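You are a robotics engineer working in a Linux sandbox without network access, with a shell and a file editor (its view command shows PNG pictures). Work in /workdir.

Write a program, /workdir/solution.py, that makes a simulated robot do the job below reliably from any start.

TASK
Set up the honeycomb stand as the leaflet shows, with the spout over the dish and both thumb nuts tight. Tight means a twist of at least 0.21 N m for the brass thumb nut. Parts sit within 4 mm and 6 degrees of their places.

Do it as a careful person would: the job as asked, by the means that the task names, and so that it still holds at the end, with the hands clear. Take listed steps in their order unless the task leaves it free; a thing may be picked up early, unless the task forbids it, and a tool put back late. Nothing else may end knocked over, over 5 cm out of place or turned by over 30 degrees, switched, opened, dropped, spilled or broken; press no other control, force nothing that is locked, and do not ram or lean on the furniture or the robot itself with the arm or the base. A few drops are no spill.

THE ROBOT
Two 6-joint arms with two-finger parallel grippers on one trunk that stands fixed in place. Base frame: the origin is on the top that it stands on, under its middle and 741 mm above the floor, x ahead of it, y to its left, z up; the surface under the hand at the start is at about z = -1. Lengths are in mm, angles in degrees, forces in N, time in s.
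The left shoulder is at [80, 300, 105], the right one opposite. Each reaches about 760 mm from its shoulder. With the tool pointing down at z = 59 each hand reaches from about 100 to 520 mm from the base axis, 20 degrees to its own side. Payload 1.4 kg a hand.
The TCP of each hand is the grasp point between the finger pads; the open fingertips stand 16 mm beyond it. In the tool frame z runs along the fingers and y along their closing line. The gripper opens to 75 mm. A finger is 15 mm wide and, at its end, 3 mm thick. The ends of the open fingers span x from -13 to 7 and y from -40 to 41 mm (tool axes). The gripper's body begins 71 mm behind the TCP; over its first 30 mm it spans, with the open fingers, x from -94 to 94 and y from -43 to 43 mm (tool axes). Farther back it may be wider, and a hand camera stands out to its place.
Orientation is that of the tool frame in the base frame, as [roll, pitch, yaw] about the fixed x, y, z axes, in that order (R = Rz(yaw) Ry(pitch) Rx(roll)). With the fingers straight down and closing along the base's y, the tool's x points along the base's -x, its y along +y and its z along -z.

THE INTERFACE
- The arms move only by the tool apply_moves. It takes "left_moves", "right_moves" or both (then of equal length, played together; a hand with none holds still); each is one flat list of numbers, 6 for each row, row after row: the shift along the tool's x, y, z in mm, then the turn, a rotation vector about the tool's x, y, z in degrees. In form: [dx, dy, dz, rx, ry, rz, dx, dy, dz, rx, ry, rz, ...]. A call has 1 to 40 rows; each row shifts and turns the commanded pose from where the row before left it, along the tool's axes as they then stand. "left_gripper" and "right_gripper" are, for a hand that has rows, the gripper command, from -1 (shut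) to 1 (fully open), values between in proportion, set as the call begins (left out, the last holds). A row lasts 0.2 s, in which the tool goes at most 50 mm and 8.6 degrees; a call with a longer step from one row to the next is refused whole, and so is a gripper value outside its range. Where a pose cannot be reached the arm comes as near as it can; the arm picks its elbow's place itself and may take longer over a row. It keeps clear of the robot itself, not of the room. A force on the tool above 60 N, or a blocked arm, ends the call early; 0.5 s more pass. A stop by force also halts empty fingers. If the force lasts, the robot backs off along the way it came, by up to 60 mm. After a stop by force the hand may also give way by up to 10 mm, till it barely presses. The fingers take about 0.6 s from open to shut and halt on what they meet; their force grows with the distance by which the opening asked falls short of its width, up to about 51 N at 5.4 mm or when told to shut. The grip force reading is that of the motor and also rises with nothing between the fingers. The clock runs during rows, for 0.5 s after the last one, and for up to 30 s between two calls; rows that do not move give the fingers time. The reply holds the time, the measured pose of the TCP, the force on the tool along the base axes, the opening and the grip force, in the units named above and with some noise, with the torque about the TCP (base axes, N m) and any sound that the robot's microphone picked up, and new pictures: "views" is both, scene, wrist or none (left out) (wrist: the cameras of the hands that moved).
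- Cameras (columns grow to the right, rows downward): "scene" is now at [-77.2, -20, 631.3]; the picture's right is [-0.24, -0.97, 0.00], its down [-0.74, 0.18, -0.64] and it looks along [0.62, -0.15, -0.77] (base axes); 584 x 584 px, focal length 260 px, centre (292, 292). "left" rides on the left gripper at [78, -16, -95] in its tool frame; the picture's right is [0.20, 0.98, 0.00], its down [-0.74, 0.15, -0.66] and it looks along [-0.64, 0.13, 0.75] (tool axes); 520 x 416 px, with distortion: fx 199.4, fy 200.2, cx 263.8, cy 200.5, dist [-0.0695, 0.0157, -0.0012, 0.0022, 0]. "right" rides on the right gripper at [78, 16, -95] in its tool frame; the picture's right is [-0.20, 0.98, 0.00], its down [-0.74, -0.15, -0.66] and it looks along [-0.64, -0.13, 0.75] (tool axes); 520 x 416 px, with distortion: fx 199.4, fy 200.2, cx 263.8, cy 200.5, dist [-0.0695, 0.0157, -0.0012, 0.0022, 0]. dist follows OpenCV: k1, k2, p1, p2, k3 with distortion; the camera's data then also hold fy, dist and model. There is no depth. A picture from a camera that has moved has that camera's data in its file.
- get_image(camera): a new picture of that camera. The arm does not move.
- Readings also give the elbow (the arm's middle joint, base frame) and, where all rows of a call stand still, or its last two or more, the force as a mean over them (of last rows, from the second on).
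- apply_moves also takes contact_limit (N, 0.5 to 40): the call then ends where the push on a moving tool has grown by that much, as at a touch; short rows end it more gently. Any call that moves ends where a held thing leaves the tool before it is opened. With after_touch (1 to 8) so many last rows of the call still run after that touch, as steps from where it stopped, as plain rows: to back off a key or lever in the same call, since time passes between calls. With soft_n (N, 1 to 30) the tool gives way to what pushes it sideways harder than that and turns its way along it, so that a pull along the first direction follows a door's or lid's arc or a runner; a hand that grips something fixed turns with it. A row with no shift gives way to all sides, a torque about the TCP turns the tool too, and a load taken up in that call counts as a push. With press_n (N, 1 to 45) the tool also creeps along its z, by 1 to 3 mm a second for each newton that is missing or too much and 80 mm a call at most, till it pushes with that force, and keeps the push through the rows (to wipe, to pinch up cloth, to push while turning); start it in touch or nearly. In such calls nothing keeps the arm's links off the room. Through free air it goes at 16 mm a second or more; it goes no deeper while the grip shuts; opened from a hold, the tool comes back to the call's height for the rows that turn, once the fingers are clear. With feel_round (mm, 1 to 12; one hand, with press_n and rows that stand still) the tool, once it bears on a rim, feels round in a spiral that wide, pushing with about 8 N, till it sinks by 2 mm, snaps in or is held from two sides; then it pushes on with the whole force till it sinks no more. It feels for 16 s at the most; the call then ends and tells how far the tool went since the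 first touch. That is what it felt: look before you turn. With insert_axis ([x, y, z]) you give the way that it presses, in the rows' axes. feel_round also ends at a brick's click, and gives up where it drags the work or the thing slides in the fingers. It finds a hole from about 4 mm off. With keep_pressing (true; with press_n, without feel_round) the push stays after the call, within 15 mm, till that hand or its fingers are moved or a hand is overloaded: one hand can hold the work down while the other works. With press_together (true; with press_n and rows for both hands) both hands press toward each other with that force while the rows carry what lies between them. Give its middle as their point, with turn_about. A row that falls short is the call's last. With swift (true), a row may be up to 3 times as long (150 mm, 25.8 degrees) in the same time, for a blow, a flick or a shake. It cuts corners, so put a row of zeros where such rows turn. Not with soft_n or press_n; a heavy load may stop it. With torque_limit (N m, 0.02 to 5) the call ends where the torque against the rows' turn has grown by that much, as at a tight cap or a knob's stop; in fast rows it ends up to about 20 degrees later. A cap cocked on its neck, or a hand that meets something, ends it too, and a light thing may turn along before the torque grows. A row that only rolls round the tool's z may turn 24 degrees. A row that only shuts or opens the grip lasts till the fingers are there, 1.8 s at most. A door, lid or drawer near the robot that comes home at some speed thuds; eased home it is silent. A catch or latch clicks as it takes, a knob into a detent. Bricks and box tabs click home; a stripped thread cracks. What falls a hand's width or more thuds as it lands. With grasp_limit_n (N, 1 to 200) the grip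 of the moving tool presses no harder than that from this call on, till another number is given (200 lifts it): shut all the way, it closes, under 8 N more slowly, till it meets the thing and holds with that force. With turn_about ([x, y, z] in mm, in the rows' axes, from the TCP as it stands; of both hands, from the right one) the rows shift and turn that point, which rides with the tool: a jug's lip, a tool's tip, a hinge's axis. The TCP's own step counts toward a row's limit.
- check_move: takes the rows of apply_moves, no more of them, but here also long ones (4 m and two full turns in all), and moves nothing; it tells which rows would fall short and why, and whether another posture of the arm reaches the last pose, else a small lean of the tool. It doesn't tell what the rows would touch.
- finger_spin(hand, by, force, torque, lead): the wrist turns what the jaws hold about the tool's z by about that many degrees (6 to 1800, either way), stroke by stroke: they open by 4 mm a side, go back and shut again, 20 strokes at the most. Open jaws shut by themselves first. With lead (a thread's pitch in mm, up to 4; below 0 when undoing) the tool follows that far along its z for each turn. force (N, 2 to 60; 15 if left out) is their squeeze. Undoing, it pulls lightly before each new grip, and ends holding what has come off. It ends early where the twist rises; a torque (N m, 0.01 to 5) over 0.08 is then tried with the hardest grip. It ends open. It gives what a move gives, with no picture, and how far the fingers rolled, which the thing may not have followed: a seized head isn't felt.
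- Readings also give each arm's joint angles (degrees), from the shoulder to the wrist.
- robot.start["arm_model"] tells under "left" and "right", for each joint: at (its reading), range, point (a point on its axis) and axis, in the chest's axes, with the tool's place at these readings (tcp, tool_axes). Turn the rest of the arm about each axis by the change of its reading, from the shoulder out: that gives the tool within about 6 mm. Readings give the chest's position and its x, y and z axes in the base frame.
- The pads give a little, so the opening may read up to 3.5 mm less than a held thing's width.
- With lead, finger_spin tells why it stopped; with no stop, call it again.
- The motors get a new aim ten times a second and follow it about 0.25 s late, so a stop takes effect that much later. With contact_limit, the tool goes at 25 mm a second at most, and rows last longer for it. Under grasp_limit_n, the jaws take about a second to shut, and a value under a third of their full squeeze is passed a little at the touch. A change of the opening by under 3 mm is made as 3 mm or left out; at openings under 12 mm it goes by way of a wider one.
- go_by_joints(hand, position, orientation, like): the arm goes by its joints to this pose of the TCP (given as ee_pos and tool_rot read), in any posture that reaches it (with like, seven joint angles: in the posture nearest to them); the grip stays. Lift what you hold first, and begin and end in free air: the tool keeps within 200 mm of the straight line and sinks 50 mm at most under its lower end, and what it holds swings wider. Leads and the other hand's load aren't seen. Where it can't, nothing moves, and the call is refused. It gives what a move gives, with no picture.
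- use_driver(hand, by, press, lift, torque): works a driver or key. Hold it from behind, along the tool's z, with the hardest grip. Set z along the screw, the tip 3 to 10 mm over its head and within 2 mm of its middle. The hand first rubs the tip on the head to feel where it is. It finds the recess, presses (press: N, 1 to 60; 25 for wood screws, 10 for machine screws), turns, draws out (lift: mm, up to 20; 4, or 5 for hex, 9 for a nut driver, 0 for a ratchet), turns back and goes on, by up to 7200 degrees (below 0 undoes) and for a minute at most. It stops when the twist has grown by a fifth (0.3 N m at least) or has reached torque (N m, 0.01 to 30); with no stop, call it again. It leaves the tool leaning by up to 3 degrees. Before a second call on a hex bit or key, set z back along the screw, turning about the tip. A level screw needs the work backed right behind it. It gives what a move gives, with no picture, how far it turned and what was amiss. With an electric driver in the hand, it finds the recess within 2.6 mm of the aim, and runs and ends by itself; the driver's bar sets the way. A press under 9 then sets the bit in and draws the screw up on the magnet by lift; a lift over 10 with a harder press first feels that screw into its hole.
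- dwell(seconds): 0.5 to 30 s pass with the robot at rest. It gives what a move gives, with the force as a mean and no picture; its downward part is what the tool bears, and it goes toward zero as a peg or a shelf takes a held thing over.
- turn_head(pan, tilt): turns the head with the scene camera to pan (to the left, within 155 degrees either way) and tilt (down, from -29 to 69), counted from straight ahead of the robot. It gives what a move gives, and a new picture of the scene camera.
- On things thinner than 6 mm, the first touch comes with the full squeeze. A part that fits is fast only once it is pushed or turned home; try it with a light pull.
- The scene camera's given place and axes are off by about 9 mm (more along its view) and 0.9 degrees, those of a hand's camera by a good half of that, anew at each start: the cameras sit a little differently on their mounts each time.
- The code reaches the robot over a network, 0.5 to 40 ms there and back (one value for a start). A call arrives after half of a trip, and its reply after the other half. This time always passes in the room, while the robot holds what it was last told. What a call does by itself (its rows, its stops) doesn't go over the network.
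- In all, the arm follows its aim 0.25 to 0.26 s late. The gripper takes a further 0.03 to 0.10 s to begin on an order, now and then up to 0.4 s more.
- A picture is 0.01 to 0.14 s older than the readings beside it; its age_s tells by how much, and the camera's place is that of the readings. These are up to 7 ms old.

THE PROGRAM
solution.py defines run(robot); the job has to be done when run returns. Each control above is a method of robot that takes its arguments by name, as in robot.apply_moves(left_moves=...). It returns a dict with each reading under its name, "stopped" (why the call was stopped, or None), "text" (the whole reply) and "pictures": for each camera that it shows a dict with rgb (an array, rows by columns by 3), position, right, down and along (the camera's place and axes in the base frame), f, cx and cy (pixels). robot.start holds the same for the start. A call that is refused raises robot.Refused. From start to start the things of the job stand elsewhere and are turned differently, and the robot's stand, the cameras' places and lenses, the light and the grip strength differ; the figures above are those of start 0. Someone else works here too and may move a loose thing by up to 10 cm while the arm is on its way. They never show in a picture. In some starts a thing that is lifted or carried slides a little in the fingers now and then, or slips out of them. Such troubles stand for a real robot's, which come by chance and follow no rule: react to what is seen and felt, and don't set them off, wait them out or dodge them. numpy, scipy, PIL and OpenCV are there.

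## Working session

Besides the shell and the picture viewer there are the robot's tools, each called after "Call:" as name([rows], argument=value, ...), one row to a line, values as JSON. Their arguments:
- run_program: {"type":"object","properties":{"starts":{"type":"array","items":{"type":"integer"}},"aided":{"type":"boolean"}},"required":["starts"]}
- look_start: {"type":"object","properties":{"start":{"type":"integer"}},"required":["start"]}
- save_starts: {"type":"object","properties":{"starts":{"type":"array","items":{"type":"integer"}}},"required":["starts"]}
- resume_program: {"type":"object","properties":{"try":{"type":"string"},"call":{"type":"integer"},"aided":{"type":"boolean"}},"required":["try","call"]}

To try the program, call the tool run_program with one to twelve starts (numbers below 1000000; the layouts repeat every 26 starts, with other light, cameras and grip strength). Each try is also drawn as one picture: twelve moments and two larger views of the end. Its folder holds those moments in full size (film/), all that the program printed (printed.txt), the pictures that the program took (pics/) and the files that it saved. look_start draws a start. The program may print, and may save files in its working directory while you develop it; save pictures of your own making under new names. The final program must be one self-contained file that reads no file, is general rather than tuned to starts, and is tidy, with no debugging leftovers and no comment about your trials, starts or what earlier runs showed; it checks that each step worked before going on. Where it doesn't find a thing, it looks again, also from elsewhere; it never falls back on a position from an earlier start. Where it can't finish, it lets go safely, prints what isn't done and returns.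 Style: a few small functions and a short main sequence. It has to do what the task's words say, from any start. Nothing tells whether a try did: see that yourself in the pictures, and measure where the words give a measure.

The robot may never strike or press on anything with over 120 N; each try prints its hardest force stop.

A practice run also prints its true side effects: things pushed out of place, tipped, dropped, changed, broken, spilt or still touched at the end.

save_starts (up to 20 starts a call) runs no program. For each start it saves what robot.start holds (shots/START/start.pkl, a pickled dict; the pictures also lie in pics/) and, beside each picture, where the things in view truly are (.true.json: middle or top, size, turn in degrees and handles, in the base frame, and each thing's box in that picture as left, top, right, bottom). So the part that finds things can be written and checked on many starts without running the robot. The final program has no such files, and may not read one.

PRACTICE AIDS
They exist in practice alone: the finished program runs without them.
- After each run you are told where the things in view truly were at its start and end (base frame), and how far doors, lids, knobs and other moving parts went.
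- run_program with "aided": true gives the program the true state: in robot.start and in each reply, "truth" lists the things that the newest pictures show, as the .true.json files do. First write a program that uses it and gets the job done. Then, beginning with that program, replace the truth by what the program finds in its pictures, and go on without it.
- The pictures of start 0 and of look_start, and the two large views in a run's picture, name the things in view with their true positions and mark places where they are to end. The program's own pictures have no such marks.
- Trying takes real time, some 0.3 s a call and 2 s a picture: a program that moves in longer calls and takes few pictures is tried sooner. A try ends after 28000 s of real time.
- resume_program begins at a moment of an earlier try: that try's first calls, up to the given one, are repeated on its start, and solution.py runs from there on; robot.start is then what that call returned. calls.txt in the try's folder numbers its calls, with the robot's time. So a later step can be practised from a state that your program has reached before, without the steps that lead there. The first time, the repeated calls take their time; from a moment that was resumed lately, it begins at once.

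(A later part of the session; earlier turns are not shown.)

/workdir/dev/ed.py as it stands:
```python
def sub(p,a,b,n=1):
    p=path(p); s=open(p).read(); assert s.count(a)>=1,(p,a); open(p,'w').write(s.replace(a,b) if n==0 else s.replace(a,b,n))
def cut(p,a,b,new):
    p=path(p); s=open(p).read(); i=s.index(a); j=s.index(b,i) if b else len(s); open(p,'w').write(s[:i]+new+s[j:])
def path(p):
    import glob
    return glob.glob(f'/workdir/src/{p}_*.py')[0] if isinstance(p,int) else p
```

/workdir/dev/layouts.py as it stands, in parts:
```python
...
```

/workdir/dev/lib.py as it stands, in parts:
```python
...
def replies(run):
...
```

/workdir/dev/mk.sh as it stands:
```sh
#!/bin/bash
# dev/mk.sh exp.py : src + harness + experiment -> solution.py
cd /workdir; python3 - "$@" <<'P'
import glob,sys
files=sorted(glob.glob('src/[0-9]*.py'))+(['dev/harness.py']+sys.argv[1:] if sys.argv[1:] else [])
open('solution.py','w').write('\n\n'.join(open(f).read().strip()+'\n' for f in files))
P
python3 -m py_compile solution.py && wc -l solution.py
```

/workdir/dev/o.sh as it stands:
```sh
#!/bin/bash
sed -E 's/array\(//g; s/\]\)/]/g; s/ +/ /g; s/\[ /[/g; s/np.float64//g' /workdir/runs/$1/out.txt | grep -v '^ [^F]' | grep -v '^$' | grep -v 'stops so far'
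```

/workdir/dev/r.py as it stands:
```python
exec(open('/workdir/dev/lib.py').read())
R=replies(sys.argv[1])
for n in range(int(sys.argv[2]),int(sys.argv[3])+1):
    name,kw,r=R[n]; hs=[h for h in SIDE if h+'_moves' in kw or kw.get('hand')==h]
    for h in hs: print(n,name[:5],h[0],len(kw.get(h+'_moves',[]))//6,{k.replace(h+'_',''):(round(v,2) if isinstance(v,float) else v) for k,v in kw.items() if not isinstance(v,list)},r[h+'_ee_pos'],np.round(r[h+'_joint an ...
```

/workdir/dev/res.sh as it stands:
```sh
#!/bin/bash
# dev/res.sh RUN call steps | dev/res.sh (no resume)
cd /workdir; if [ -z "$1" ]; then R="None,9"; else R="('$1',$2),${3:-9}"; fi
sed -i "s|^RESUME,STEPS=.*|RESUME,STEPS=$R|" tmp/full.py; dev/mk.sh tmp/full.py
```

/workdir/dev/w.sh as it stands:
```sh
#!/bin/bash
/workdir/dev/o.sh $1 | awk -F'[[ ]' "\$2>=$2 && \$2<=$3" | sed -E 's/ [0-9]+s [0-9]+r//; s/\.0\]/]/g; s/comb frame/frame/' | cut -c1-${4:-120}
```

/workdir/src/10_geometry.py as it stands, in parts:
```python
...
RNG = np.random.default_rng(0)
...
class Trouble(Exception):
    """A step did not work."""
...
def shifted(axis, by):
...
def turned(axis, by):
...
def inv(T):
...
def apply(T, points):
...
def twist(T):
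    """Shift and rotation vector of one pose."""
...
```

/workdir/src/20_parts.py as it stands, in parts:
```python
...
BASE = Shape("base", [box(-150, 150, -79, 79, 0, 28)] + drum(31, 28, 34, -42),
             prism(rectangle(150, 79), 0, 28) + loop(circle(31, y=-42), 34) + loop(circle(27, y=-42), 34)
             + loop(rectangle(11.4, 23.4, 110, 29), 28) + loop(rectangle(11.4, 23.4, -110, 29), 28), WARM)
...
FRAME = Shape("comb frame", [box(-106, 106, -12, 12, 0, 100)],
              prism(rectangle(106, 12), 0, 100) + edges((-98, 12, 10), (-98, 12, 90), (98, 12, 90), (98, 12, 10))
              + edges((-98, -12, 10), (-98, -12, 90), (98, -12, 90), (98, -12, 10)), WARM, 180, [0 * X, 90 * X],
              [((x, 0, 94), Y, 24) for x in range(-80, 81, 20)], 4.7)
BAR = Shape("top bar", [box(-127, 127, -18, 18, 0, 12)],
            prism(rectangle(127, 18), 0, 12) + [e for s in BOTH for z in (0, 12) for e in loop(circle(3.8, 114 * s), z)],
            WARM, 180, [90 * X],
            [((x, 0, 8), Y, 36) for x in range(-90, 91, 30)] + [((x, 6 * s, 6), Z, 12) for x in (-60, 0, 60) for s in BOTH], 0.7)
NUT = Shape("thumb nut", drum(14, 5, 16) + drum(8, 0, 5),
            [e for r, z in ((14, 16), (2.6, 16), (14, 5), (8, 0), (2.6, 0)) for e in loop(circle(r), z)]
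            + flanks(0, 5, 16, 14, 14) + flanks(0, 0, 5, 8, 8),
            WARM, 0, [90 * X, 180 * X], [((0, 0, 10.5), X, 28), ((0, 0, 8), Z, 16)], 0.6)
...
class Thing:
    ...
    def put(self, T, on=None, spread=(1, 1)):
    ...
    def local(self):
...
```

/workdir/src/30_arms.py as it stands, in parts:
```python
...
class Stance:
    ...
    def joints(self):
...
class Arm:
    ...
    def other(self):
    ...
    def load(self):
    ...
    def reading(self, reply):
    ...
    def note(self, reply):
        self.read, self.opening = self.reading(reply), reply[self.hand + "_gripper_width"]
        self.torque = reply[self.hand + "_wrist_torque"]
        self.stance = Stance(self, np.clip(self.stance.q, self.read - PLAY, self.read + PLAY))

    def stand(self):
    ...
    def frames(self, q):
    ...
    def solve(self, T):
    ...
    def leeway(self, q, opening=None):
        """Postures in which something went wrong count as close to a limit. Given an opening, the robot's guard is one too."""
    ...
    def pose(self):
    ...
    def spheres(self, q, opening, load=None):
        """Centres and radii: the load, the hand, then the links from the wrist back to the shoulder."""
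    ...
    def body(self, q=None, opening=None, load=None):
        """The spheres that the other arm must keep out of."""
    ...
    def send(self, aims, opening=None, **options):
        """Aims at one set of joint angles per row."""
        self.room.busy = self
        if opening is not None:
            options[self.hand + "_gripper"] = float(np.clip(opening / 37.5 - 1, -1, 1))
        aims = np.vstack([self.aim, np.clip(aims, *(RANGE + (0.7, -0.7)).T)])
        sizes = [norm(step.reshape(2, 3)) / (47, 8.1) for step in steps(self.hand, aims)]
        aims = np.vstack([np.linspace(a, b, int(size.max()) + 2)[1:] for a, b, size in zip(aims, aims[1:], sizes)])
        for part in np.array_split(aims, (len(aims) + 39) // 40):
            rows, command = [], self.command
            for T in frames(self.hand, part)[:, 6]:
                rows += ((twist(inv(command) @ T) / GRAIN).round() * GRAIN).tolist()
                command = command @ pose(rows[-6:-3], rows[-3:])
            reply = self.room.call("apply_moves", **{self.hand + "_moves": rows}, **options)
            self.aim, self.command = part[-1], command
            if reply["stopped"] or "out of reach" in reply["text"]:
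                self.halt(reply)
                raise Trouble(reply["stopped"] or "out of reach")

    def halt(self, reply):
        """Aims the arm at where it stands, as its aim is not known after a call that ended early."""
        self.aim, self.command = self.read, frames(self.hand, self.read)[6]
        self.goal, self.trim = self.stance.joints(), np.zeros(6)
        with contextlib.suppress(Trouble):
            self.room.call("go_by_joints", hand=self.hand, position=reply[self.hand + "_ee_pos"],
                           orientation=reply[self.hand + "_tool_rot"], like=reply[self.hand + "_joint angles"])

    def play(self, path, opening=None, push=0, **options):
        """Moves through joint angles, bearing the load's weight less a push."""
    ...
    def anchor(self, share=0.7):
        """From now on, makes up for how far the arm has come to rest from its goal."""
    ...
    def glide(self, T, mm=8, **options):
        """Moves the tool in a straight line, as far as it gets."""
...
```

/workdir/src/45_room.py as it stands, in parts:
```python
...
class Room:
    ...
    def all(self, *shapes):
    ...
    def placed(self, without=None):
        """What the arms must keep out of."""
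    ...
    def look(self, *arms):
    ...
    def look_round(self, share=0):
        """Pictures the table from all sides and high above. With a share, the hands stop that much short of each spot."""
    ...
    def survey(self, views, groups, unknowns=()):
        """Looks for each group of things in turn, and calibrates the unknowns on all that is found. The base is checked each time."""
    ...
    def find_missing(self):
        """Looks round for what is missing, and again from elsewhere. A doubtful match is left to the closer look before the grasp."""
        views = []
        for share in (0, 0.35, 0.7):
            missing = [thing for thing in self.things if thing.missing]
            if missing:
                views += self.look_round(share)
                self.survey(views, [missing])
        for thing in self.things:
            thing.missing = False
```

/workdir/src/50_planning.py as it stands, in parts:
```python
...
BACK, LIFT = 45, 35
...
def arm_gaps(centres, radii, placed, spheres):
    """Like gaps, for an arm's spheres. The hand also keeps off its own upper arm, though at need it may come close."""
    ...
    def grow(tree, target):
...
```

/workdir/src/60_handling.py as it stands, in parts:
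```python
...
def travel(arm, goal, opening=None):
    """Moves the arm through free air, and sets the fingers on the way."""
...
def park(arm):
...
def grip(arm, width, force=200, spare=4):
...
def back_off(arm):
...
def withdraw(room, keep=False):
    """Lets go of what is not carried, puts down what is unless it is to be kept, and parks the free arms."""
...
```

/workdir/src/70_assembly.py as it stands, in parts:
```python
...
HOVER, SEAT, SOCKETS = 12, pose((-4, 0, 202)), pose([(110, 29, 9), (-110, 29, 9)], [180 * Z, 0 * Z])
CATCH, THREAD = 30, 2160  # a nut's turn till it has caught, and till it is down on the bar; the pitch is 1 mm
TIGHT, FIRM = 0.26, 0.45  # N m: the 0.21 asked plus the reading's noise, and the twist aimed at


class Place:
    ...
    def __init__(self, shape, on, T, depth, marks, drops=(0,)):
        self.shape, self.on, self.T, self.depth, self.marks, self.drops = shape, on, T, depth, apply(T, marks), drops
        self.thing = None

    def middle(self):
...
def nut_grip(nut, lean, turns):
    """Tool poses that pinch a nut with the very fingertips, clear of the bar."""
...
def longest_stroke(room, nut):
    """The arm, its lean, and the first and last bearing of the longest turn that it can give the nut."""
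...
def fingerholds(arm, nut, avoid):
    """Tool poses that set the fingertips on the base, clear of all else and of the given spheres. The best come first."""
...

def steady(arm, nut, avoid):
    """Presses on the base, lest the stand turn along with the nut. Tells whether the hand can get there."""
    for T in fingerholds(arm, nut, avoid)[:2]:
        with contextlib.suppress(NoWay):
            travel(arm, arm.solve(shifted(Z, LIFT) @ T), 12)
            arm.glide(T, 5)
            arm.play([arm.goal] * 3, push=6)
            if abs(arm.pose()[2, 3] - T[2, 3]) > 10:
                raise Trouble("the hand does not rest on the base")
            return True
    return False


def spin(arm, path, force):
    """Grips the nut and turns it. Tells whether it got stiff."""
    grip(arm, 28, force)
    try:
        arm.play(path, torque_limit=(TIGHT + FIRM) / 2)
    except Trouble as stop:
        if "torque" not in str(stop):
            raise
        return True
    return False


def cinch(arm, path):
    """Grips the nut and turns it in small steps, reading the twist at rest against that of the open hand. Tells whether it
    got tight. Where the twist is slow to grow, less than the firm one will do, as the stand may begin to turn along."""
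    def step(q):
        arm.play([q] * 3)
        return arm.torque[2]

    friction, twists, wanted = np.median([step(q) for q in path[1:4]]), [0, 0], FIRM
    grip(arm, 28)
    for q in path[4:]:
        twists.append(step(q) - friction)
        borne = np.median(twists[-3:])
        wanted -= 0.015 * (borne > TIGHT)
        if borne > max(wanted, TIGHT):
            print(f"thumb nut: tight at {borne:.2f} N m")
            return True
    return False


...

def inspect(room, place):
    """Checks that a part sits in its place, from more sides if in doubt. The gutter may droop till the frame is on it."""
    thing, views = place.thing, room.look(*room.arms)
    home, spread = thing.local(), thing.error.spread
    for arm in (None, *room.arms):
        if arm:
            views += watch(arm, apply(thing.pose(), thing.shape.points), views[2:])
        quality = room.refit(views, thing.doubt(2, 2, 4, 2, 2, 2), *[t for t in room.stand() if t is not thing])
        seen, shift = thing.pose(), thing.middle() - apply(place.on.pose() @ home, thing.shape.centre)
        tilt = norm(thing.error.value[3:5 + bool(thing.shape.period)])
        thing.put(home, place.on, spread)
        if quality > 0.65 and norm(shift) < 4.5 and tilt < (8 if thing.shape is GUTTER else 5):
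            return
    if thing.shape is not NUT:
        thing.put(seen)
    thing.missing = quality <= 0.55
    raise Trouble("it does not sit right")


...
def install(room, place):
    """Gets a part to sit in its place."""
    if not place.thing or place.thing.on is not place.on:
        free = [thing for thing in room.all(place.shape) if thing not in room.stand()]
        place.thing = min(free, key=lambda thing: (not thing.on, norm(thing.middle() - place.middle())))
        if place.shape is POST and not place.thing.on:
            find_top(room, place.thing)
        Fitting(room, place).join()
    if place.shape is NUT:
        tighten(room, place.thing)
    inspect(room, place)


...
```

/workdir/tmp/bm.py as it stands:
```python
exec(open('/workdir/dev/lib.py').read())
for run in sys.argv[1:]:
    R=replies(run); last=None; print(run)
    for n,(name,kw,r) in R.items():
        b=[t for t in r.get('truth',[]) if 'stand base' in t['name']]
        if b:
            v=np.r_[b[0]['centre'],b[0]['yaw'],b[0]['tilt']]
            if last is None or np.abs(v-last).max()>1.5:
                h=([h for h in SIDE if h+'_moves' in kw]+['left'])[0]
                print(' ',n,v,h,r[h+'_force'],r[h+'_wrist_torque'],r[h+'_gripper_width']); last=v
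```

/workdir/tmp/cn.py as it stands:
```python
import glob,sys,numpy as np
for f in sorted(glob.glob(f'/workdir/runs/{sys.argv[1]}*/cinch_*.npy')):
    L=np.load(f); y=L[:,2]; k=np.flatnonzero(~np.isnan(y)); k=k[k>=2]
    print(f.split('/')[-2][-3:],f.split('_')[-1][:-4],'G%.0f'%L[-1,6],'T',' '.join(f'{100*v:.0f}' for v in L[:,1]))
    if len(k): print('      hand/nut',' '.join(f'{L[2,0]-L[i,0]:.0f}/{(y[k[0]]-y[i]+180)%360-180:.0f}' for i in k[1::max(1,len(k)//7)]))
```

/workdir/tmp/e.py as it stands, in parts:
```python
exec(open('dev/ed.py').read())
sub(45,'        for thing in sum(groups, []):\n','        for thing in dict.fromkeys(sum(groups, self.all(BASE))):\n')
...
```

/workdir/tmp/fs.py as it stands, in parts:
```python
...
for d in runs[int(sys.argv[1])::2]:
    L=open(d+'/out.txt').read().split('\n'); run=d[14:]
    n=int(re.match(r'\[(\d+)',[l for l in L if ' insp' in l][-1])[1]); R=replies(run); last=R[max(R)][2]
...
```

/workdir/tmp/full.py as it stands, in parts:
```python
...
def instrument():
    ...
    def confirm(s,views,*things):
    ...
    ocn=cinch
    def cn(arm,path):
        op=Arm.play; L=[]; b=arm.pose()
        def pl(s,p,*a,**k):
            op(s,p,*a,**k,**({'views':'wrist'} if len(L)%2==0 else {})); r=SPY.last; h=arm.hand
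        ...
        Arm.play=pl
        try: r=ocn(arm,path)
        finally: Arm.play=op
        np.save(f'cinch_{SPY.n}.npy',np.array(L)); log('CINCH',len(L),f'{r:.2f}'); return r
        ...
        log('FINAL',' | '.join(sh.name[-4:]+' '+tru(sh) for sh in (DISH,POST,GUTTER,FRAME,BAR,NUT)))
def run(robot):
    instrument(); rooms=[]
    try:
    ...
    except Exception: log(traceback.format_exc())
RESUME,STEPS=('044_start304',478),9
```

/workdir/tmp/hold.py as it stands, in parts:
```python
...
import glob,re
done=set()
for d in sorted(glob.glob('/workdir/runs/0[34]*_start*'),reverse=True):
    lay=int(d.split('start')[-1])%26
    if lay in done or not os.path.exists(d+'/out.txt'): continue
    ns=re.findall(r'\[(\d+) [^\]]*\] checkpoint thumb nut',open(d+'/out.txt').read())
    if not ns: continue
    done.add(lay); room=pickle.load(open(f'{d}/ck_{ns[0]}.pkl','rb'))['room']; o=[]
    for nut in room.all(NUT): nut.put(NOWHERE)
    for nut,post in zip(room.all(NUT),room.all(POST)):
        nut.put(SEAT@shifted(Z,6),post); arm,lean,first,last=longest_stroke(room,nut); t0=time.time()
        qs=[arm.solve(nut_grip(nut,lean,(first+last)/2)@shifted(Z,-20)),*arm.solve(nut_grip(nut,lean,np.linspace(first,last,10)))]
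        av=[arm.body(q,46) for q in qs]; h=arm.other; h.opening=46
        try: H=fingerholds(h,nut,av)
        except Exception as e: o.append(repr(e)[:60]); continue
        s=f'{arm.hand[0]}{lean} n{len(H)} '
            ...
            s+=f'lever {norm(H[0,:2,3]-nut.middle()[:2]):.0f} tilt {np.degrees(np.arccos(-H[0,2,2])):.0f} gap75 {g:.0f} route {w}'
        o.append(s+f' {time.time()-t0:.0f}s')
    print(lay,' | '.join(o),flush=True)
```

```bash
cd /workdir && python - <<'E'
s=open('tmp/hold.py').read()
s=s.replace("done=set()","""done=set()
def barholds(arm, nut, avoid):
    room, base, n = arm.room, arm.room.all(BAR)[0], 12000
    spots = apply(base.pose(), RNG.uniform((-90, -4, 12), (90, 4, 12), (n, 3)))
    tools = pose(spots, RNG.uniform(-1, 1, (n, 3)) * (60, 60, 0)) @ turned(Z, RNG.uniform(0, 360, n)) @ pose(16 * Z, 180 * X)
    tools, spare = tools[arm.leeway(arm.solve(tools)) > 5], 25
    if not len(tools): return 'unreach'
    P=[p for p in room.placed() if p[1] not in (BAR,FRAME)]
    for height, opening in ((0, 12), (LIFT, arm.opening)):
        q = arm.solve(shifted(Z, height) @ tools)
        gap = arm_gaps(*arm.spheres(q, opening), room.placed() if height else P, [np.vstack(avoid) + (0, 0, 0, 20)])
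        spare = np.minimum(spare, gap.min(1) * (arm.leeway(q, opening) > 4))
    return f'{len(tools)} {(spare>10).sum()} {spare.max():.0f}'
""").replace("        o.append(s+","        else: s+='bar '+barholds(h,nut,av)+str(room.all(BASE)[0].middle().round())\n        o.append(s+").replace("print(lay,","'n0' in str(o) and print(lay,")
open('tmp/hold2.py','w').write(s)
E
python tmp/hold2.py
```

```text
18 l45 n0 bar 2144 0 -6[291. 117.  17.] 3s | r60 n51 lever 238 tilt 35 gap75 30 route 2 3s
24 l75 n49 lever 265 tilt 29 gap75 32 route 3 1s | l55 n0 bar 1317 0 -31[471.  91.  17.] 2s
21 r45 n0 bar 2348 0 4[291. -56.  17.] 4s | l45 n159 lever 256 tilt 4 gap75 10 route 2 3s
10 l35 n110 lever 252 tilt 30 gap75 17 route 3 2s | r55 n0 bar 2309 0 10[258. 113.  17.] 4s
8 r40 n0 bar 2575 91 24[294.  33.  17.] 4s | l45 n108 lever 257 tilt 36 gap75 27 route 2 3s
4 l40 n0 bar 1127 0 -14[309. 243.  17.] 1s | r75 n0 bar 2031 0 -28[309. 243.  17.] 5s
1 r40 n74 lever 258 tilt 26 gap75 23 route 4 1s | r45 n0 bar 675 0 -37[ 354. -244.   16.] 1s
6 l45 n0 bar 513 0 -46[370. 258.  16.] 1s | l45 n69 lever 271 tilt 23 gap75 27 route 3 0s
5 r45 n0 bar 1074 0 -13[ 317. -243.   16.] 1s | l75 n0 bar 2125 0 -25[ 317. -243.   16.] 6s
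25 r55 n93 lever 261 tilt 25 gap75 28 route 2 3s | l45 n0 bar 2092 0 -3[270. 148.  17.] 3s
```

```bash
cd /workdir && python tmp/bm.py 044_start304 | head -8; python - <<'E'
import numpy as np,glob
np.set_printoptions(precision=2,suppress=True,linewidth=200)
for f in sorted(glob.glob('/workdir/runs/044*/cinch_*.npy')):
    L=np.load(f)
    if L[-3:,1].mean()>0.3: print(f[23:],len(L),'T',L[-5:,1].mean().round(2),'F0',L[:3,3:6].mean(0),'F',L[-6:,3:6].mean(0))
E
python - <<'E'
exec(open('/workdir/dev/lib.py').read())
R=replies('044_start304'); 
for t in R[478][2]['truth']+R[max(R)][2]['truth']: print(t['name'],t['centre'],t['yaw'],t.get('size'))
E
```

```text
044_start304
  1 [290. 113.  16. 151.   0.] left [-0.4, -0.4, -0.9] [0.03, 0.0, -0.02] 75.0
  626 [288. 110.  16. 149.   0.] right [0.3, -0.2, 1.4] [0.03, -0.01, 0.25] 26.8
  628 [286. 109.  16. 149.   0.] right [0.8, 0.3, 0.1] [0.0, -0.05, 0.27] 26.8
  630 [285. 106.  16. 147.   0.] right [1.2, 0.6, 1.5] [-0.06, 0.01, 0.31] 26.8
  631 [283. 104.  16. 146.   0.] right [0.2, 1.1, 0.3] [0.02, -0.02, 0.19] 26.8
  633 [281. 101.  16. 144.   0.] right [0.7, 2.0, -0.4] [-0.02, -0.05, 0.26] 26.8
  636 [280.  99.  16. 143.   0.] right [1.4, 1.6, 0.8] [-0.15, -0.06, 0.4] 26.8
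294/cinch_456.npy 35 T 0.45 F0 [-0.2  0.4  0.2] F [ 1.52  1.08 -0.28]
294/cinch_613.npy 18 T 0.45 F0 [ 0.9  -0.37  0.53] F [-0.23 -1.9  -0.25]
296/cinch_522.npy 19 T 0.5 F0 [-0.13 -0.37  0.4 ] F [-0.03 -1.22 -1.15]
296/cinch_688.npy 23 T 0.41 F0 [0.57 0.6  0.57] F [ 1.6  -0.78  2.  ]
297/cinch_488.npy 40 T 0.44 F0 [0.63 0.6  0.67] F [ 0.68  0.18 -0.38]
297/cinch_654.npy 41 T 0.38 F0 [ 0.9  -0.43  0.07] F [-0.43 -1.1   2.22]
298/cinch_493.npy 17 T 0.46 F0 [-0.37 -0.07 -0.17] F [-0.33 -0.6  -0.88]
298/cinch_679.npy 37 T 0.45 F0 [ 1.  -0.   0.5] F [ 0.33 -1.02  0.3 ]
300/cinch_730.npy 24 T 0.51 F0 [0.87 0.27 0.6 ] F [1.95 0.78 0.13]
300/cinch_910.npy 38 T 0.47 F0 [ 0.3  -0.37  1.  ] F [ 1.05 -0.82  0.67]
301/cinch_602.npy 39 T 0.47 F0 [-1.1  -1.03  0.4 ] F [-1.52  0.7   1.53]
301/cinch_779.npy 41 T 0.4 F0 [ 0.17 -0.43  0.37] F [-0.08 -0.73  1.62]
304/cinch_475.npy 20 T 0.49 F0 [ 0.53 -1.    0.6 ] F [-0.4  -1.05 -0.08]
304/cinch_647.npy 41 T 0.35 F0 [0.97 0.6  0.23] F [0.32 1.25 0.92]
307/cinch_551.npy 22 T 0.43 F0 [0.9  0.73 0.5 ] F [1.12 0.32 0.35]
307/cinch_761.npy 41 T 0.33 F0 [ 0.03 -0.33  0.57] F [-0.1  -1.45  0.22]
308/cinch_535.npy 21 T 0.45 F0 [ 0.5  -0.73  0.63] F [ 1.17 -1.63  0.23]
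308/cinch_687.npy 17 T 0.48 F0 [ 0.53  0.17 -0.23] F [2.07 0.27 0.27]
309/cinch_468.npy 17 T 0.45 F0 [ 0.9  -1.13  0.53] F [-0.57 -0.8   0.25]
309/cinch_625.npy 25 T 0.44 F0 [-0.03 -0.53  0.3 ] F [-0.78 -0.82 -0.28]
310/cinch_608.npy 25 T 0.56 F0 [ 0.6 -0.4  0.2] F [-1.15 -0.77  0.18]
310/cinch_765.npy 24 T 0.49 F0 [ 0.43 -0.97  0.43] F [ 0.32 -1.75  0.92]
312/cinch_489.npy 18 T 0.48 F0 [ 0.4 -0.1  0.7] F [ 1.   -1.08 -1.37]
312/cinch_697.npy 24 T 0.48 F0 [-0.3  -0.7   0.57] F [-0.92 -0.9   1.18]
honeycomb stand base [290.0, 113.0, 16.0] 151.0 [300.0, 158.0, 34.0]
grooved post [372.0, 34.0, 113.0] 151.0 [22.0, 46.0, 209.0]
grooved post [180.0, 140.0, 113.0] -29.0 [22.0, 46.0, 209.0]
honey dish [310.0, 147.0, 43.0] -88.0 [60.0, 60.0, 34.0]
honey gutter [286.0, 105.0, 85.0] 152.0 [212.0, 86.0, 22.0]
honeycomb frame [276.0, 87.0, 146.0] 151.0 [212.0, 24.0, 100.0]
top bar [277.0, 87.0, 204.0] -29.0 [254.0, 36.0, 12.0]
brass thumb nut [376.0, 32.0, 218.0] -89.0 [28.0, 28.0, 16.0]
brass thumb nut [252.0, -340.0, 7.0] -26.0 [28.0, 28.0, 16.0]
honeycomb stand leaflet [657.0, 146.0, 132.0] -86.0 [420.0, 193.0, 265.0]
post holder [289.0, 403.0, 13.0] -85.0 [150.0, 80.0, 28.0]
honeycomb stand base [267.0, 83.0, 16.0] 132.0 [300.0, 158.0, 34.0]
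grooved post [319.0, -17.0, 113.0] 132.0 [22.0, 46.0, 209.0]
grooved post [172.0, 145.0, 113.0] -48.0 [22.0, 46.0, 209.0]
honey dish [297.0, 110.0, 43.0] -107.0 [60.0, 60.0, 34.0]
honey gutter [261.0, 78.0, 85.0] 132.0 [212.0, 86.0, 22.0]
honeycomb frame [246.0, 64.0, 146.0] 132.0 [212.0, 24.0, 100.0]
top bar [245.0, 64.0, 204.0] -47.0 [254.0, 36.0, 12.0]
brass thumb nut [321.0, -20.0, 218.0] -105.0 [28.0, 28.0, 16.0]
brass thumb nut [169.0, 148.0, 218.0] 74.0 [28.0, 28.0, 16.0]
post holder [289.0, 403.0, 13.0] -85.0 [150.0, 80.0, 28.0]
comb holder [445.0, 424.0, 10.0] -83.0 [230.0, 80.0, 22.0]
```

View /workdir/runs/044_start304/pics/715_scene.png

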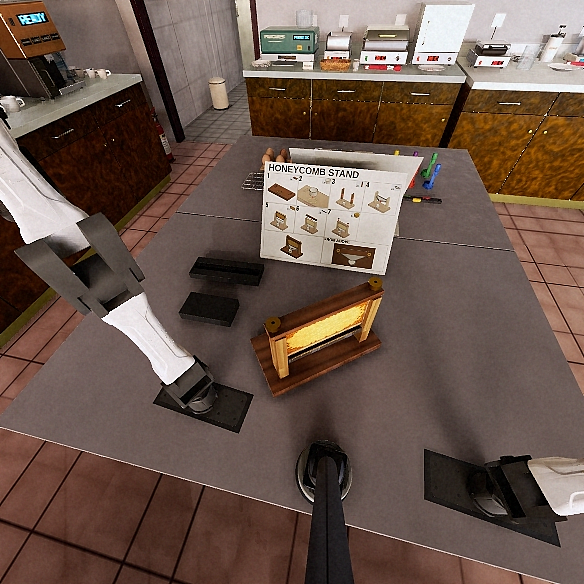

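```bash
cd /workdir && cat > tmp/a.py <<'E'
exec(open('/workdir/dev/lib.py').read())
import re
for d in sorted(glob.glob('/workdir/runs/04[456]_*')):
    R=replies(d[14:]); st=re.findall(r'\[(\d+) .*stroke (\w+ -?\d+)',open(d+'/out.txt').read())
    for f in sorted(glob.glob(d+'/cinch_*.npy')):
        L=np.load(f); n=int(f.split('_')[-1][:-4])
        if L[-3:,1].mean()<0.28: continue
        h='left' if 'left_moves' in R[n][1] else 'right'; J=lambda k:np.array(R[k][2][h+'_joint angles'])[[0,1,3,4,5,6]]
        print(d[14:17],d[-3:],[s for k,s in st if int(k)<n][-1],len(L),f'base {np.median(L[:3,1]):.2f} end {np.median(L[-3:,1]):.2f} open',R[n+1][2][h+'_wrist_torque'][2],'J1',[J(k)[0].item() for k in (n-len(L),n-len(L)+3,n-3,n)],'relax',(J(n+1)-J(n)).round(1))
E
python tmp/a.py
```

```text
044 294 right 45 35 base 0.00 end 0.50 open 0.03 J1 [57.2, 57.4, 65.8, 67.0] relax [ 0.2 -0.3  0.2 -0.2  1.2  2.4]
044 294 left 45 18 base 0.00 end 0.48 open 0.06 J1 [45.2, 45.1, 42.8, 41.9] relax [ 0.  -0.1  0.  -0.3 -1.2 -2.5]
044 296 left 35 19 base 0.01 end 0.53 open 0.04 J1 [35.9, 35.6, 33.7, 33.0] relax [ 0.1 -0.3  0.4 -0.7 -0.5 -2.7]
044 296 right 55 23 base 0.00 end 0.47 open 0.05 J1 [63.6, 63.7, 67.4, 68.5] relax [ 0.6  0.  -0.1 -0.2  2.1  1.3]
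044 297 right 35 40 base 0.00 end 0.46 open 0.03 J1 [19.1, 19.3, 27.3, 28.3] relax [-0.1  0.1 -0.1 -0.5  1.3  2.8]
044 297 left 40 41 base -0.01 end 0.34 open 0.03 J1 [45.6, 45.4, 36.0, 34.8] relax [ 0.   0.   0.   0.  -0.7 -1.6]
044 298 left 40 17 base 0.00 end 0.47 open 0.0 J1 [76.0, 75.8, 73.8, 73.0] relax [ 0.1 -0.5  0.5 -1.  -0.3 -2.7]
044 298 right 45 37 base 0.01 end 0.48 open 0.08 J1 [20.8, 20.9, 29.3, 30.3] relax [ 0.2 -0.2  0.2 -0.2  1.8  2.3]
044 300 right 50 24 base 0.00 end 0.51 open 0.03 J1 [51.5, 51.6, 55.7, 56.7] relax [ 0.1  0.  -0.1  0.2  1.6  1.8]
044 300 left 45 38 base 0.00 end 0.49 open 0.09 J1 [35.1, 35.0, 25.9, 24.6] relax [ 0.   0.   0.   0.  -1.4 -2.2]
044 301 left 75 39 base 0.01 end 0.48 open 0.0 J1 [92.4, 92.2, 80.8, 78.7] relax [-0.1  0.   0.   0.  -2.9 -1. ]
044 301 left 50 41 base 0.00 end 0.38 open 0.03 J1 [59.8, 59.7, 47.9, 46.4] relax [-0.1 -0.2  0.1  0.  -1.8 -2.3]
044 304 left 45 20 base 0.01 end 0.51 open 0.05 J1 [50.5, 50.5, 47.4, 46.5] relax [ 0.1  0.   0.  -0.1 -1.1 -2.8]
044 304 right 60 41 base 0.01 end 0.39 open 0.05 J1 [57.8, 57.9, 70.5, 72.2] relax [0.  0.  0.  0.  2.6 1.4]
044 307 right 45 22 base 0.01 end 0.48 open 0.02 J1 [29.1, 29.4, 32.4, 33.3] relax [ 0.  -0.1 -0.1  0.2  1.5  2.1]
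044 307 left 45 41 base -0.02 end 0.30 open 0.02 J1 [84.4, 84.3, 73.3, 71.6] relax [ 0.  -0.1  0.1 -0.1 -1.5 -1.5]
044 308 left 50 21 base 0.01 end 0.47 open 0.05 J1 [25.7, 25.7, 22.3, 21.4] relax [-0.1 -0.3  0.1 -0.6 -1.  -1.7]
044 308 right 55 17 base 0.01 end 0.48 open 0.06 J1 [25.2, 25.4, 27.3, 28.2] relax [ 0.   0.   0.  -0.2  1.3  2. ]
044 309 left 45 17 base 0.00 end 0.48 open 0.04 J1 [45.3, 45.2, 43.2, 42.4] relax [ 0.   0.   0.3 -1.  -0.9 -2. ]
044 309 left 45 25 base 0.02 end 0.49 open 0.05 J1 [81.8, 81.6, 77.3, 76.2] relax [-0.2  0.   0.2 -0.4 -1.4 -2.7]
044 310 left 75 25 base 0.03 end 0.50 open 0.05 J1 [28.8, 27.7, 17.5, 15.8] relax [-0.1  0.   0.   0.  -2.3 -0.5]
044 310 left 55 24 base 0.04 end 0.51 open 0.02 J1 [56.5, 56.3, 52.3, 51.2] relax [ 0.  -0.1  0.1 -0.6 -1.3 -1.9]
044 312 right 35 18 base 0.01 end 0.49 open 0.06 J1 [15.0, 15.2, 16.9, 17.5] relax [ 0.   0.   0.  -0.1  0.5  2.6]
044 312 left 55 24 base 0.03 end 0.49 open 0.03 J1 [50.9, 50.8, 46.5, 45.2] relax [ 0.   0.   0.  -0.2 -1.2 -2.5]
045 304 right 60 30 base 0.02 end 0.33 open 0.05 J1 [57.9, 58.1, 69.7, 72.0] relax [0.1 0.  0.  0.7 2.1 0.8]
046 304 right 60 32 base 0.01 end 0.34 open 0.08 J1 [57.9, 58.0, 71.2, 73.4] relax [ 0.  -0.3  0.4 -0.1  2.1  1.1]
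```

```bash
cd /workdir && python - <<'E'
exec(open('dev/ed.py').read())
sub(30,"""                self.halt(reply)
""","""                for arm in sorted((self.other, self), key=lambda a: a.load is not None):
                    arm.halt(reply)
""")
sub(30,'''        """Aims the arm at where it stands, as its aim is not known after a call that ended early."""
        self.aim, self.command = self.read, frames(self.hand, self.read)[6]
        self.goal, self.trim = self.stance.joints(), np.zeros(6)
''','''        """Aims the arm at where it stood, as the aims are not known after a call that ended early."""
        self.aim = self.reading(reply)
        self.command, self.goal, self.trim = frames(self.hand, self.aim)[6], self.stance.joints(), np.zeros(6)
''')
sub(45,"""            if missing:
                views += self.look_round(share)
""","""            if any(thing.on for thing in missing):
                missing = list(dict.fromkeys(self.all(BASE) + missing))
            if missing:
                views += self.look_round(share)
""")
sub(70,"        self.thing = None\n","        self.thing, self.tight = None, False\n")
cut(70,"def steady(","def spin(",'''def steady(arm, nut, avoid):
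    """Sets the fingertips on the base, to keep the stand from turning along with the nut. Gives the posture, if there is one."""
    for T in fingerholds(arm, nut, avoid)[:2]:
        with contextlib.suppress(NoWay):
            travel(arm, arm.solve(shifted(Z, LIFT) @ T), 12)
            arm.glide(T, 5)
            arm.play([arm.goal] * 3, push=PRESS)
            if abs(arm.pose()[2, 3] - T[2, 3]) > 10:
                raise Trouble("the hand does not rest on the base")
            return [arm.goal]
    return []


''')
cut(70,"def cinch(","def inspect(",'''def cinch(arm, path, steadied):
    """Grips the nut and turns it in small steps, reading the twist at rest against that of the open hand. Tells whether it got
    tight. A stand that is not steadied is pressed down by the nut, and less will do if the twist is slow to grow."""
    def step(q, push=0):
        arm.play([q] * 3, push=push)
        return arm.torque[2]

    push, easing = (0, 0.005) if steadied else (PRESS, 0.015)
    friction, twists, wanted = np.median([step(q) for q in path[1:4]]), [0, 0], FIRM
    grip(arm, 28)
    for q in path[4:]:
        twists.append(step(q, push) - friction)
        borne = np.median(twists[-3:])
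        wanted -= easing * (borne > TIGHT)
        if borne > max(wanted, TIGHT):
            print(f"thumb nut: tight at {borne:.2f} N m")
            return True
    return False


def tighten(room, place):
    """Screws the nut down stroke by stroke. Once it gets stiff or ought to be down, it is cinched and its twist is measured."""
    nut = place.thing
    arm, lean, first, last = longest_stroke(room, nut)

    def arc(a, b, step, lift=0):
        return arm.solve(shifted(Z, lift) @ nut_grip(nut, lean, np.linspace(a, b, int(abs(b - a) / step) + 2)))

    park(arm.other)
    travel(arm, arm.solve(nut_grip(nut, lean, (first + last) / 2) @ shifted(Z, -20)), 46)
    hold = steady(arm.other, nut, [arm.body(q, 46) for q in (arm.goal, *arc(first, last, 15))])
    views, bearing, down = room.look(arm), first, False
    arm.play(arc((first + last) / 2, first, 5, 6))
    room.confirm(views + room.look(arm), nut, *[thing for thing in room.stand() if thing is not nut])
    for _ in range(int(1.5 * THREAD / (first - last)) + 4):
        if hold:
            arm.other.play(hold, push=PRESS)
        arm.trim = -arm.slack.value
        arm.play(arc(bearing, first, 7.8, 3))
        arm.anchor()
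        arm.play(arc(first, first, 1))
        left, begun = 360 * (nut.local() - SEAT)[2, 3], arm.pose()
        if down:
            place.tight, down = cinch(arm, arc(first, max(last, first - 85), 2), hold), False
        else:
            step, force = (3, 200) if left < first - last + 400 else (7.8, 20)
            down = spin(arm, arc(first, last, step), force) or left < 1
        turn = twist(arm.pose() @ inv(begun))[5]
        arm.send([arm.aim], 46)
        bearing = first + turn
        nut.put(SEAT if place.tight else shifted(Z, max(turn, -left) / 360) @ nut.local(), nut.on)
        if place.tight:
            return leave_stand(arm, hold)
    raise Trouble("it does not get tight")


def leave_stand(arm, steadied):
    """Takes the hands off the stand. Unless it was steadied, it is found anew, as it may have turned along with the nut."""
    room = arm.room
    back_off(arm)
    if steadied:
        arm.other.glide(shifted(Z, LIFT) @ arm.other.pose(), 5)
    else:
        withdraw(room)
        room.survey(room.look_round(), [room.all(BASE)])


''')
sub(70,"""    if place.shape is NUT:
        tighten(room, place.thing)""","""    if place.shape is NUT and not place.tight:
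        tighten(room, place)""")
sub(70,"and the twist aimed at\n","and the twist aimed at\nPRESS = 6  # N, to hold the stand down\n")
E
cat >> tmp/full.py <<'E'
if NOHELP: fingerholds=lambda *a:[]
E
sed -i 's/^RESUME,STEPS=/NOHELP=1\n&/' tmp/full.py; tail -4 tmp/full.py; sed -i 's/    def cn(arm,path):/    def cn(arm,path,hold):/; s/r=ocn(arm,path)/r=ocn(arm,path,hold)/; s/^def run(robot):/Place.tight=False\n&/' tmp/full.py; dev/res.sh 044_start304 478
```

```text
    except Exception: log(traceback.format_exc())
NOHELP=1
RESUME,STEPS=('044_start304',478),9
if NOHELP: fingerholds=lambda *a:[]
1937 solution.py
```

Call:
resume_program(try="044_start304", call=478, aided=true)

```text
start 304: the program ran to its end; ended at 1720 s after 218 calls; force stops 0; side effects: none; picture: runs/047_start304/film.png
truly, at the start (base frame, mm): honeycomb stand base middle [290.0, 113.0, 16.0], turned 151.0 degrees; grooved post middle [496.0, 233.0, 104.0], turned 165.0 degrees; grooved post middle [362.0, 312.0, 104.0], turned -59.0 degrees; honey dish middle [219.0, -147.0, 16.0], turned 77.0 degrees; honey gutter middle [549.0, -205.0, 10.0], turned 107.0 degrees; honeycomb frame middle [445.0, 424.0, 55.0], turned -83.0 degrees; top bar middle [377.0, -282.0, 5.0], turned 98.0 degrees; brass thumb nut middle [503.0, 66.0, 7.0], turned -86.0 degrees; brass thumb nut middle [252.0, -340.0, 7.0], turned -26.0 degrees; post holder middle [289.0, 403.0, 13.0], turned -85.0 degrees; comb holder middle [445.0, 424.0, 10.0], turned -83.0 degrees
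truly, at the end (base frame, mm): honeycomb stand base middle [283.0, 104.0, 16.0], turned 146.0 degrees; grooved post middle [358.0, 20.0, 113.0], turned 146.0 degrees; grooved post middle [176.0, 141.0, 113.0], turned -34.0 degrees; honey dish middle [306.0, 137.0, 43.0], turned -93.0 degrees; honey gutter middle [279.0, 98.0, 85.0], turned 146.0 degrees; honeycomb frame middle [267.0, 80.0, 146.0], turned 146.0 degrees; top bar middle [267.0, 80.0, 204.0], turned -33.0 degrees; brass thumb nut middle [362.0, 18.0, 218.0], turned -94.0 degrees; brass thumb nut middle [172.0, 143.0, 218.0], turned 88.0 degrees; post holder middle [289.0, 403.0, 13.0], turned -85.0 degrees; comb holder middle [445.0, 424.0, 10.0], turned -83.0 degrees
```

```bash
cd /workdir && dev/w.sh 047_start304 500 800 300; python tmp/cn.py 047; python tmp/bm.py 047_start304; python dev/r.py 047_start304 600 640 | cut -c1-110 | awk 'NR%2'; sed -i 's/^NOHELP=1/NOHELP=0/' tmp/full.py;  dev/res.sh 044_start304 478
```

```text
[500] notin [-0.4 -0.6 12.1] [-114.5 29.2 219]y120t0 [114.3 29.0 236]y-58t1 
[502] conf base 2 [1.3] [-0.1 0.1 0] 0.0
[502] conf thumb nut 2 [0.8] [-0.6 -0.1 1] 0.5
[504] settled [-0.4 0.8 3.9] [-114.5 29.2 219]y120t0 [114.3 29.0 228]y-28t0
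[507] IN [-1.0 1.8 1.3] [-114.4 26.9 219]y120t0 [114.3 26.8 225]y-58t1 
[510] stroke right 60 125.0
[513] steady [] left 45.8 [321.0 -423.7 330.9] [-0.3, 0.1, -0.7]
[516] conf thumb nut 2 [1.2] [0.3 0.2 -0.1] 0.0
[609] STOP stopped in row 7 (right hand): the torque grew by the amount asked; the commanded pose is now the measured one
[609] TEXT stopped in row 7 (right hand): the torque grew by the amount asked; the commanded pose is now the measured one
[634] PRINT thumb nut: tight at 0.33 N m
[634] CINCH 19 1.00
[692] found base [286.4 107.7 16.9] up1
[693] insp 2 1.7 [-0.4 -0.2 -0.1 -0.3 -0.1 0] [-113.6 27.1 219]y120t0 [113.8 29.7 219]y-58t0
[696] FINAL dish [-0.6 -40.2 44]y121t0 | post [-109.2 27.7 114]y0t0 [109.4 29.2 114]y-180t0 | tter [-0.0 7.2 86]y0t0 | rame [-0.2 28.8 147]y0t0 | bar [-0.2 28.8 205]y-179t0 | nut [-113.6 27.1 219]y120t0 [113.8 29.7 219]y-58t0
304 634 G57 T 1 0 0 13 19 16 16 21 24 21 28 29 26 29 41 27 29 39 33
      hand/nut 3/2 7/6 10/10 14/13 18/17 21/21 25/25 29/28
047_start304
  479 [290. 113.  16. 151.   0.] left [1.2, 0.2, 1.6] [0.0, 0.03, 0.02] 45.8
  628 [289. 111.  16. 151.   0.] right [1.4, 0.5, 6.8] [0.07, -0.04, 0.26] 26.1
  631 [287. 109.  16. 149.   0.] right [0.4, 0.2, 6.7] [0.06, -0.11, 0.27] 26.1
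  632 [285. 106.  16. 147.   0.] right [-0.1, -0.1, 6.3] [0.07, -0.12, 0.29] 26.1
  634 [283. 104.  16. 146.   0.] right [0.8, 0.5, 5.4] [0.14, -0.12, 0.33] 26.1
600 apply r 18 {} [185.1, 132.5, 236.5] [58, 30, 0, 52, 80, 30, -70] F [2.0, 2.6, 2.0] w 46.4 0.0  
602 apply r 1 {'grasp_limit_n': 200, 'gripper': -1.0} [186.4, 133.7, 230.1] [58, 30, 0, 53, 79, 30, -70] F [-0
604 apply r 21 {'torque_limit': 0.35} [182.8, 132.2, 225.2] [89, 29, 0, 54, 77, 145, 64] F [0.5, 0.0, -0.3] w 
606 apply r 18 {} [183.3, 131.8, 237.3] [58, 30, 0, 52, 80, 30, -70] F [2.6, 1.5, 1.6] w 46.0 0.0  
608 apply r 1 {'grasp_limit_n': 200, 'gripper': -1.0} [187.4, 132.3, 234.2] [58, 30, 0, 53, 79, 30, -70] F [0.
610 go_by l 0 {'hand': 'left'} [223.2, 632.3, 326.7] [-65, 11, 0, 48, 81, 89, 1] F [0.3, -0.3, -0.2] w 45.8 0.
612 apply r 1 {'gripper': 0.23} [186.0, 132.0, 231.4] [59, 14, 0, 79, 48, 37, -44] F [-0.7, 0.9, 0.0] w 45.9 0
614 apply r 2 {} [185.2, 132.8, 233.4] [58, 30, 0, 53, 79, 30, -70] F [-0.9, -1.3, -0.9] w 45.9 0.0  
616 apply r 3 {} [187.1, 134.3, 230.2] [58, 26, 0, 61, 70, 31, -63] F [0.4, 1.2, 0.6] w 45.9 0.1  
618 apply r 1 {'grasp_limit_n': 200, 'gripper': -1.0} [186.0, 132.7, 230.3] [58, 24, 0, 64, 66, 32, -60] F [-0
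620 apply r 3 {'views': 'wrist'} [186.4, 132.1, 228.0] [58, 20, 0, 70, 59, 33, -54] F [0.8, 1.8, 4.2] w 26.1 5
622 apply r 3 {'views': 'wrist'} [186.2, 132.1, 227.1] [59, 17, 0, 76, 52, 36, -48] F [0.7, 1.6, 4.6] w 26.1 5
624 apply r 3 {'views': 'wrist'} [185.7, 131.9, 226.4] [59, 14, 0, 80, 47, 38, -44] F [0.0, 0.8, 5.8] w 26.1 5
626 apply r 3 {'views': 'wrist'} [185.5, 132.0, 225.8] [60, 12, 0, 84, 41, 41, -39] F [0.0, 0.8, 6.1] w 26.1 5
628 apply r 3 {'views': 'wrist'} [184.6, 132.2, 225.3] [61, 9, 0, 87, 37, 44, -34] F [1.4, 0.5, 6.8] w 26.1 56
630 apply r 3 {'views': 'wrist'} [184.0, 132.0, 224.8] [62, 7, 0, 90, 33, 48, -30] F [1.1, 0.6, 4.8] w 26.1 57
632 apply r 3 {'views': 'wrist'} [182.2, 132.7, 224.3] [63, 6, 0, 93, 30, 52, -26] F [-0.1, -0.1, 6.3] w 26.1 
634 apply r 3 {'views': 'wrist'} [181.3, 133.3, 224.0] [64, 4, 0, 94, 28, 56, -23] F [0.8, 0.5, 5.4] w 26.1 56
636 apply r 7 {} [190.1, 108.3, 233.3] [62, 1, 0, 94, 34, 55, -24] F [0.6, -0.1, 0.6] w 46.0 0.0  
638 apply r 2 {} [189.6, 108.5, 232.9] [62, 1, 0, 94, 34, 55, -24] F [-0.1, -0.1, -0.7] w 46.0 0.1  
640 apply r 6 {} [194.1, 84.3, 245.1] [59, -2, 0, 94, 39, 53, -26] F [1.1, 1.3, -0.4] w 60.1 0.0  
1937 solution.py
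```

Call:
resume_program(try="044_start304", call=478, aided=true)

```text
start 304: the program ran to its end; ended at 1602 s after 192 calls; force stops 0; side effects: none; picture: runs/048_start304/film.png
truly, at the start (base frame, mm): honeycomb stand base middle [290.0, 113.0, 16.0], turned 151.0 degrees; grooved post middle [496.0, 233.0, 104.0], turned 165.0 degrees; grooved post middle [362.0, 312.0, 104.0], turned -59.0 degrees; honey dish middle [219.0, -147.0, 16.0], turned 77.0 degrees; honey gutter middle [549.0, -205.0, 10.0], turned 107.0 degrees; honeycomb frame middle [445.0, 424.0, 55.0], turned -83.0 degrees; top bar middle [377.0, -282.0, 5.0], turned 98.0 degrees; brass thumb nut middle [503.0, 66.0, 7.0], turned -86.0 degrees; brass thumb nut middle [252.0, -340.0, 7.0], turned -26.0 degrees; post holder middle [289.0, 403.0, 13.0], turned -85.0 degrees; comb holder middle [445.0, 424.0, 10.0], turned -83.0 degrees
truly, at the end (base frame, mm): honeycomb stand base middle [290.0, 112.0, 16.0], turned 151.0 degrees; grooved post middle [372.0, 35.0, 113.0], turned 151.0 degrees; grooved post middle [180.0, 139.0, 113.0], turned -29.0 degrees; honey dish middle [310.0, 147.0, 43.0], turned -88.0 degrees; honey gutter middle [286.0, 106.0, 85.0], turned 151.0 degrees; honeycomb frame middle [276.0, 87.0, 146.0], turned 151.0 degrees; top bar middle [275.0, 86.0, 204.0], turned -28.0 degrees; brass thumb nut middle [375.0, 33.0, 218.0], turned -88.0 degrees; brass thumb nut middle [176.0, 141.0, 218.0], turned 94.0 degrees; post holder middle [289.0, 403.0, 13.0], turned -85.0 degrees; comb holder middle [445.0, 424.0, 10.0], turned -83.0 degrees
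```

```bash
cd /workdir && dev/w.sh 048_start304 500 800 300; python tmp/cn.py 048; python tmp/bm.py 048_start304; python dev/r.py 048_start304 612 665 | cut -c1-130 | awk 'NR%3==0'
```

```text
[502] notin [2.4 -1.2 12.6] [-114.5 29.2 219]y120t0 [111.5 29.8 237]y-58t1 
[504] conf base 2 [1.3] [-0.1 -0.0 0] 0.1
[504] conf thumb nut 2 [0.9] [0.0 0.1 -0.1] 0.6
[506] settled [-0.3 0.2 3.6] [-114.5 29.2 219]y120t0 [113.4 28.5 227]y-28t0
[509] IN [-1.0 1.2 1.6] [-114.4 26.9 219]y120t0 [114.3 26.8 225]y-58t1 
[512] stroke right 60 125.0
[519] steady [[-6.37, 37.58, -2.36, 65.01, -38.45, -6.77]] left 11.5 [-56.9 -79.0 45.7] [1.5, 2.4, 8.6]
[522] conf thumb nut 2 [1.3] [0.1 0.2 -0] 0.1
[633] STOP stopped in row 4 (right hand): the torque grew by the amount asked; the commanded pose is now the measured one
[633] TEXT stopped in row 4 (right hand): the torque grew by the amount asked; the commanded pose is now the measured one
[662] PRINT thumb nut: tight at 0.42 N m
[662] CINCH 22 1.00
[666] insp 2 1.1 [0.8 -1.1 -0.9 -0.8 -0.2 0] [-112.6 27.9 219]y121t0 [113.8 29.9 219]y-57t0
[670] FINAL dish [-0.5 -40.3 44]y121t0 | post [-109.0 27.6 114]y0t0 [109.3 29.7 114]y-180t0 | tter [0.6 7.2 86]y0t0 | rame [0.1 28.7 147]y0t0 | bar [0.5 30.0 205]y-179t0 | nut [-112.6 27.9 219]y121t0 [113.8 29.9 219]y-57t0
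304 662 G57 T 2 0 0 11 13 15 12 18 18 17 22 26 39 25 32 31 37 37 40 41 42 95
      hand/nut 3/3 7/7 10/11 15/15 18/18 22/22 26/25 29/29 33/33
048_start304
  479 [290. 113.  16. 151.   0.] left [0.0, -1.7, -1.6] [0.02, 0.0, 0.01] 45.8
614 apply r 1 {'gripper': 0.23} [183.7, 131.4, 227.1] [89, 30, 0, 52, 80, 146, 66] F [0.5, -1.3, -0.9] w 45.8 0.1  
617 apply r 2 {} [186.9, 132.7, 231.2] [58, 29, 0, 55, 77, 30, -68] F [-0.9, -1.0, -1.2] w 45.8 0.1  
620 apply r 21 {'torque_limit': 0.35} [181.9, 131.0, 226.5] [89, 30, 0, 52, 79, 146, 66] F [1.7, -2.4, 0.1] w 25.5 56.9  
623 apply r 18 {} [184.0, 131.2, 237.1] [58, 29, 0, 54, 78, 30, -68] F [-3.9, -1.8, -2.4] w 45.4 0.0  
626 apply r 22 {'torque_limit': 0.35} [184.5, 131.3, 226.9] [73, -1, 0, 101, 21, 88, -2] F [1.7, 1.6, 3.5] w 25.9 57.1  
629 apply l 1 {} [381.1, 153.9, 48.3] [6, 36, 0, 87, 67, 50, 8] F [0.5, 1.0, 7.9] w 11.5 0.0  
632 apply r 1 {'grasp_limit_n': 200, 'gripper': -1.0} [187.0, 133.3, 233.7] [58, 29, 0, 55, 77, 30, -68] F [-1.4, -0.2, 0.1] w 26.
635 go_by r 0 {'hand': 'right'} [185.8, 134.1, 233.0] [58, 27, 0, 59, 72, 30, -65] F [-2.2, -3.7, 0.5] w 26.8 57.1  
638 apply r 2 {} [186.1, 132.2, 236.4] [58, 29, 0, 54, 77, 30, -68] F [3.0, 3.0, 1.7] w 45.9 0.0  
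641 apply r 3 {} [186.0, 132.9, 226.8] [58, 24, 0, 64, 66, 31, -61] F [1.1, 1.6, 0.8] w 45.9 0.0  
644 apply r 3 {} [186.5, 131.4, 226.5] [58, 20, 0, 70, 59, 33, -55] F [0.8, 1.9, 1.2] w 27.1 56.7  
647 apply r 3 {'views': 'wrist'} [185.7, 131.0, 225.5] [59, 16, 0, 78, 49, 37, -46] F [1.9, 1.2, 0.3] w 27.1 57.0  
650 apply r 3 {} [185.7, 131.2, 224.4] [60, 12, 0, 84, 42, 41, -39] F [0.9, -0.1, 0.4] w 27.0 56.6  
653 apply r 3 {'views': 'wrist'} [185.4, 131.3, 223.8] [61, 9, 0, 89, 36, 46, -33] F [1.2, -0.1, 0.1] w 27.0 56.8  
656 apply r 3 {} [185.2, 130.8, 223.0] [62, 6, 0, 93, 30, 51, -27] F [1.3, -0.3, 1.0] w 27.0 56.1  
659 apply r 3 {'views': 'wrist'} [184.9, 130.5, 222.2] [64, 3, 0, 96, 27, 57, -22] F [2.5, 0.9, 1.4] w 27.0 57.0  
662 apply r 3 {} [184.2, 130.7, 222.0] [66, 1, 0, 99, 24, 64, -17] F [6.9, 1.8, -0.2] w 27.0 56.9  
665 apply l 9 {} [380.8, 152.3, 80.4] [6, 34, 0, 82, 74, 50, 8] F [-0.2, 0.7, -0.2] w 11.8 0.0  
```

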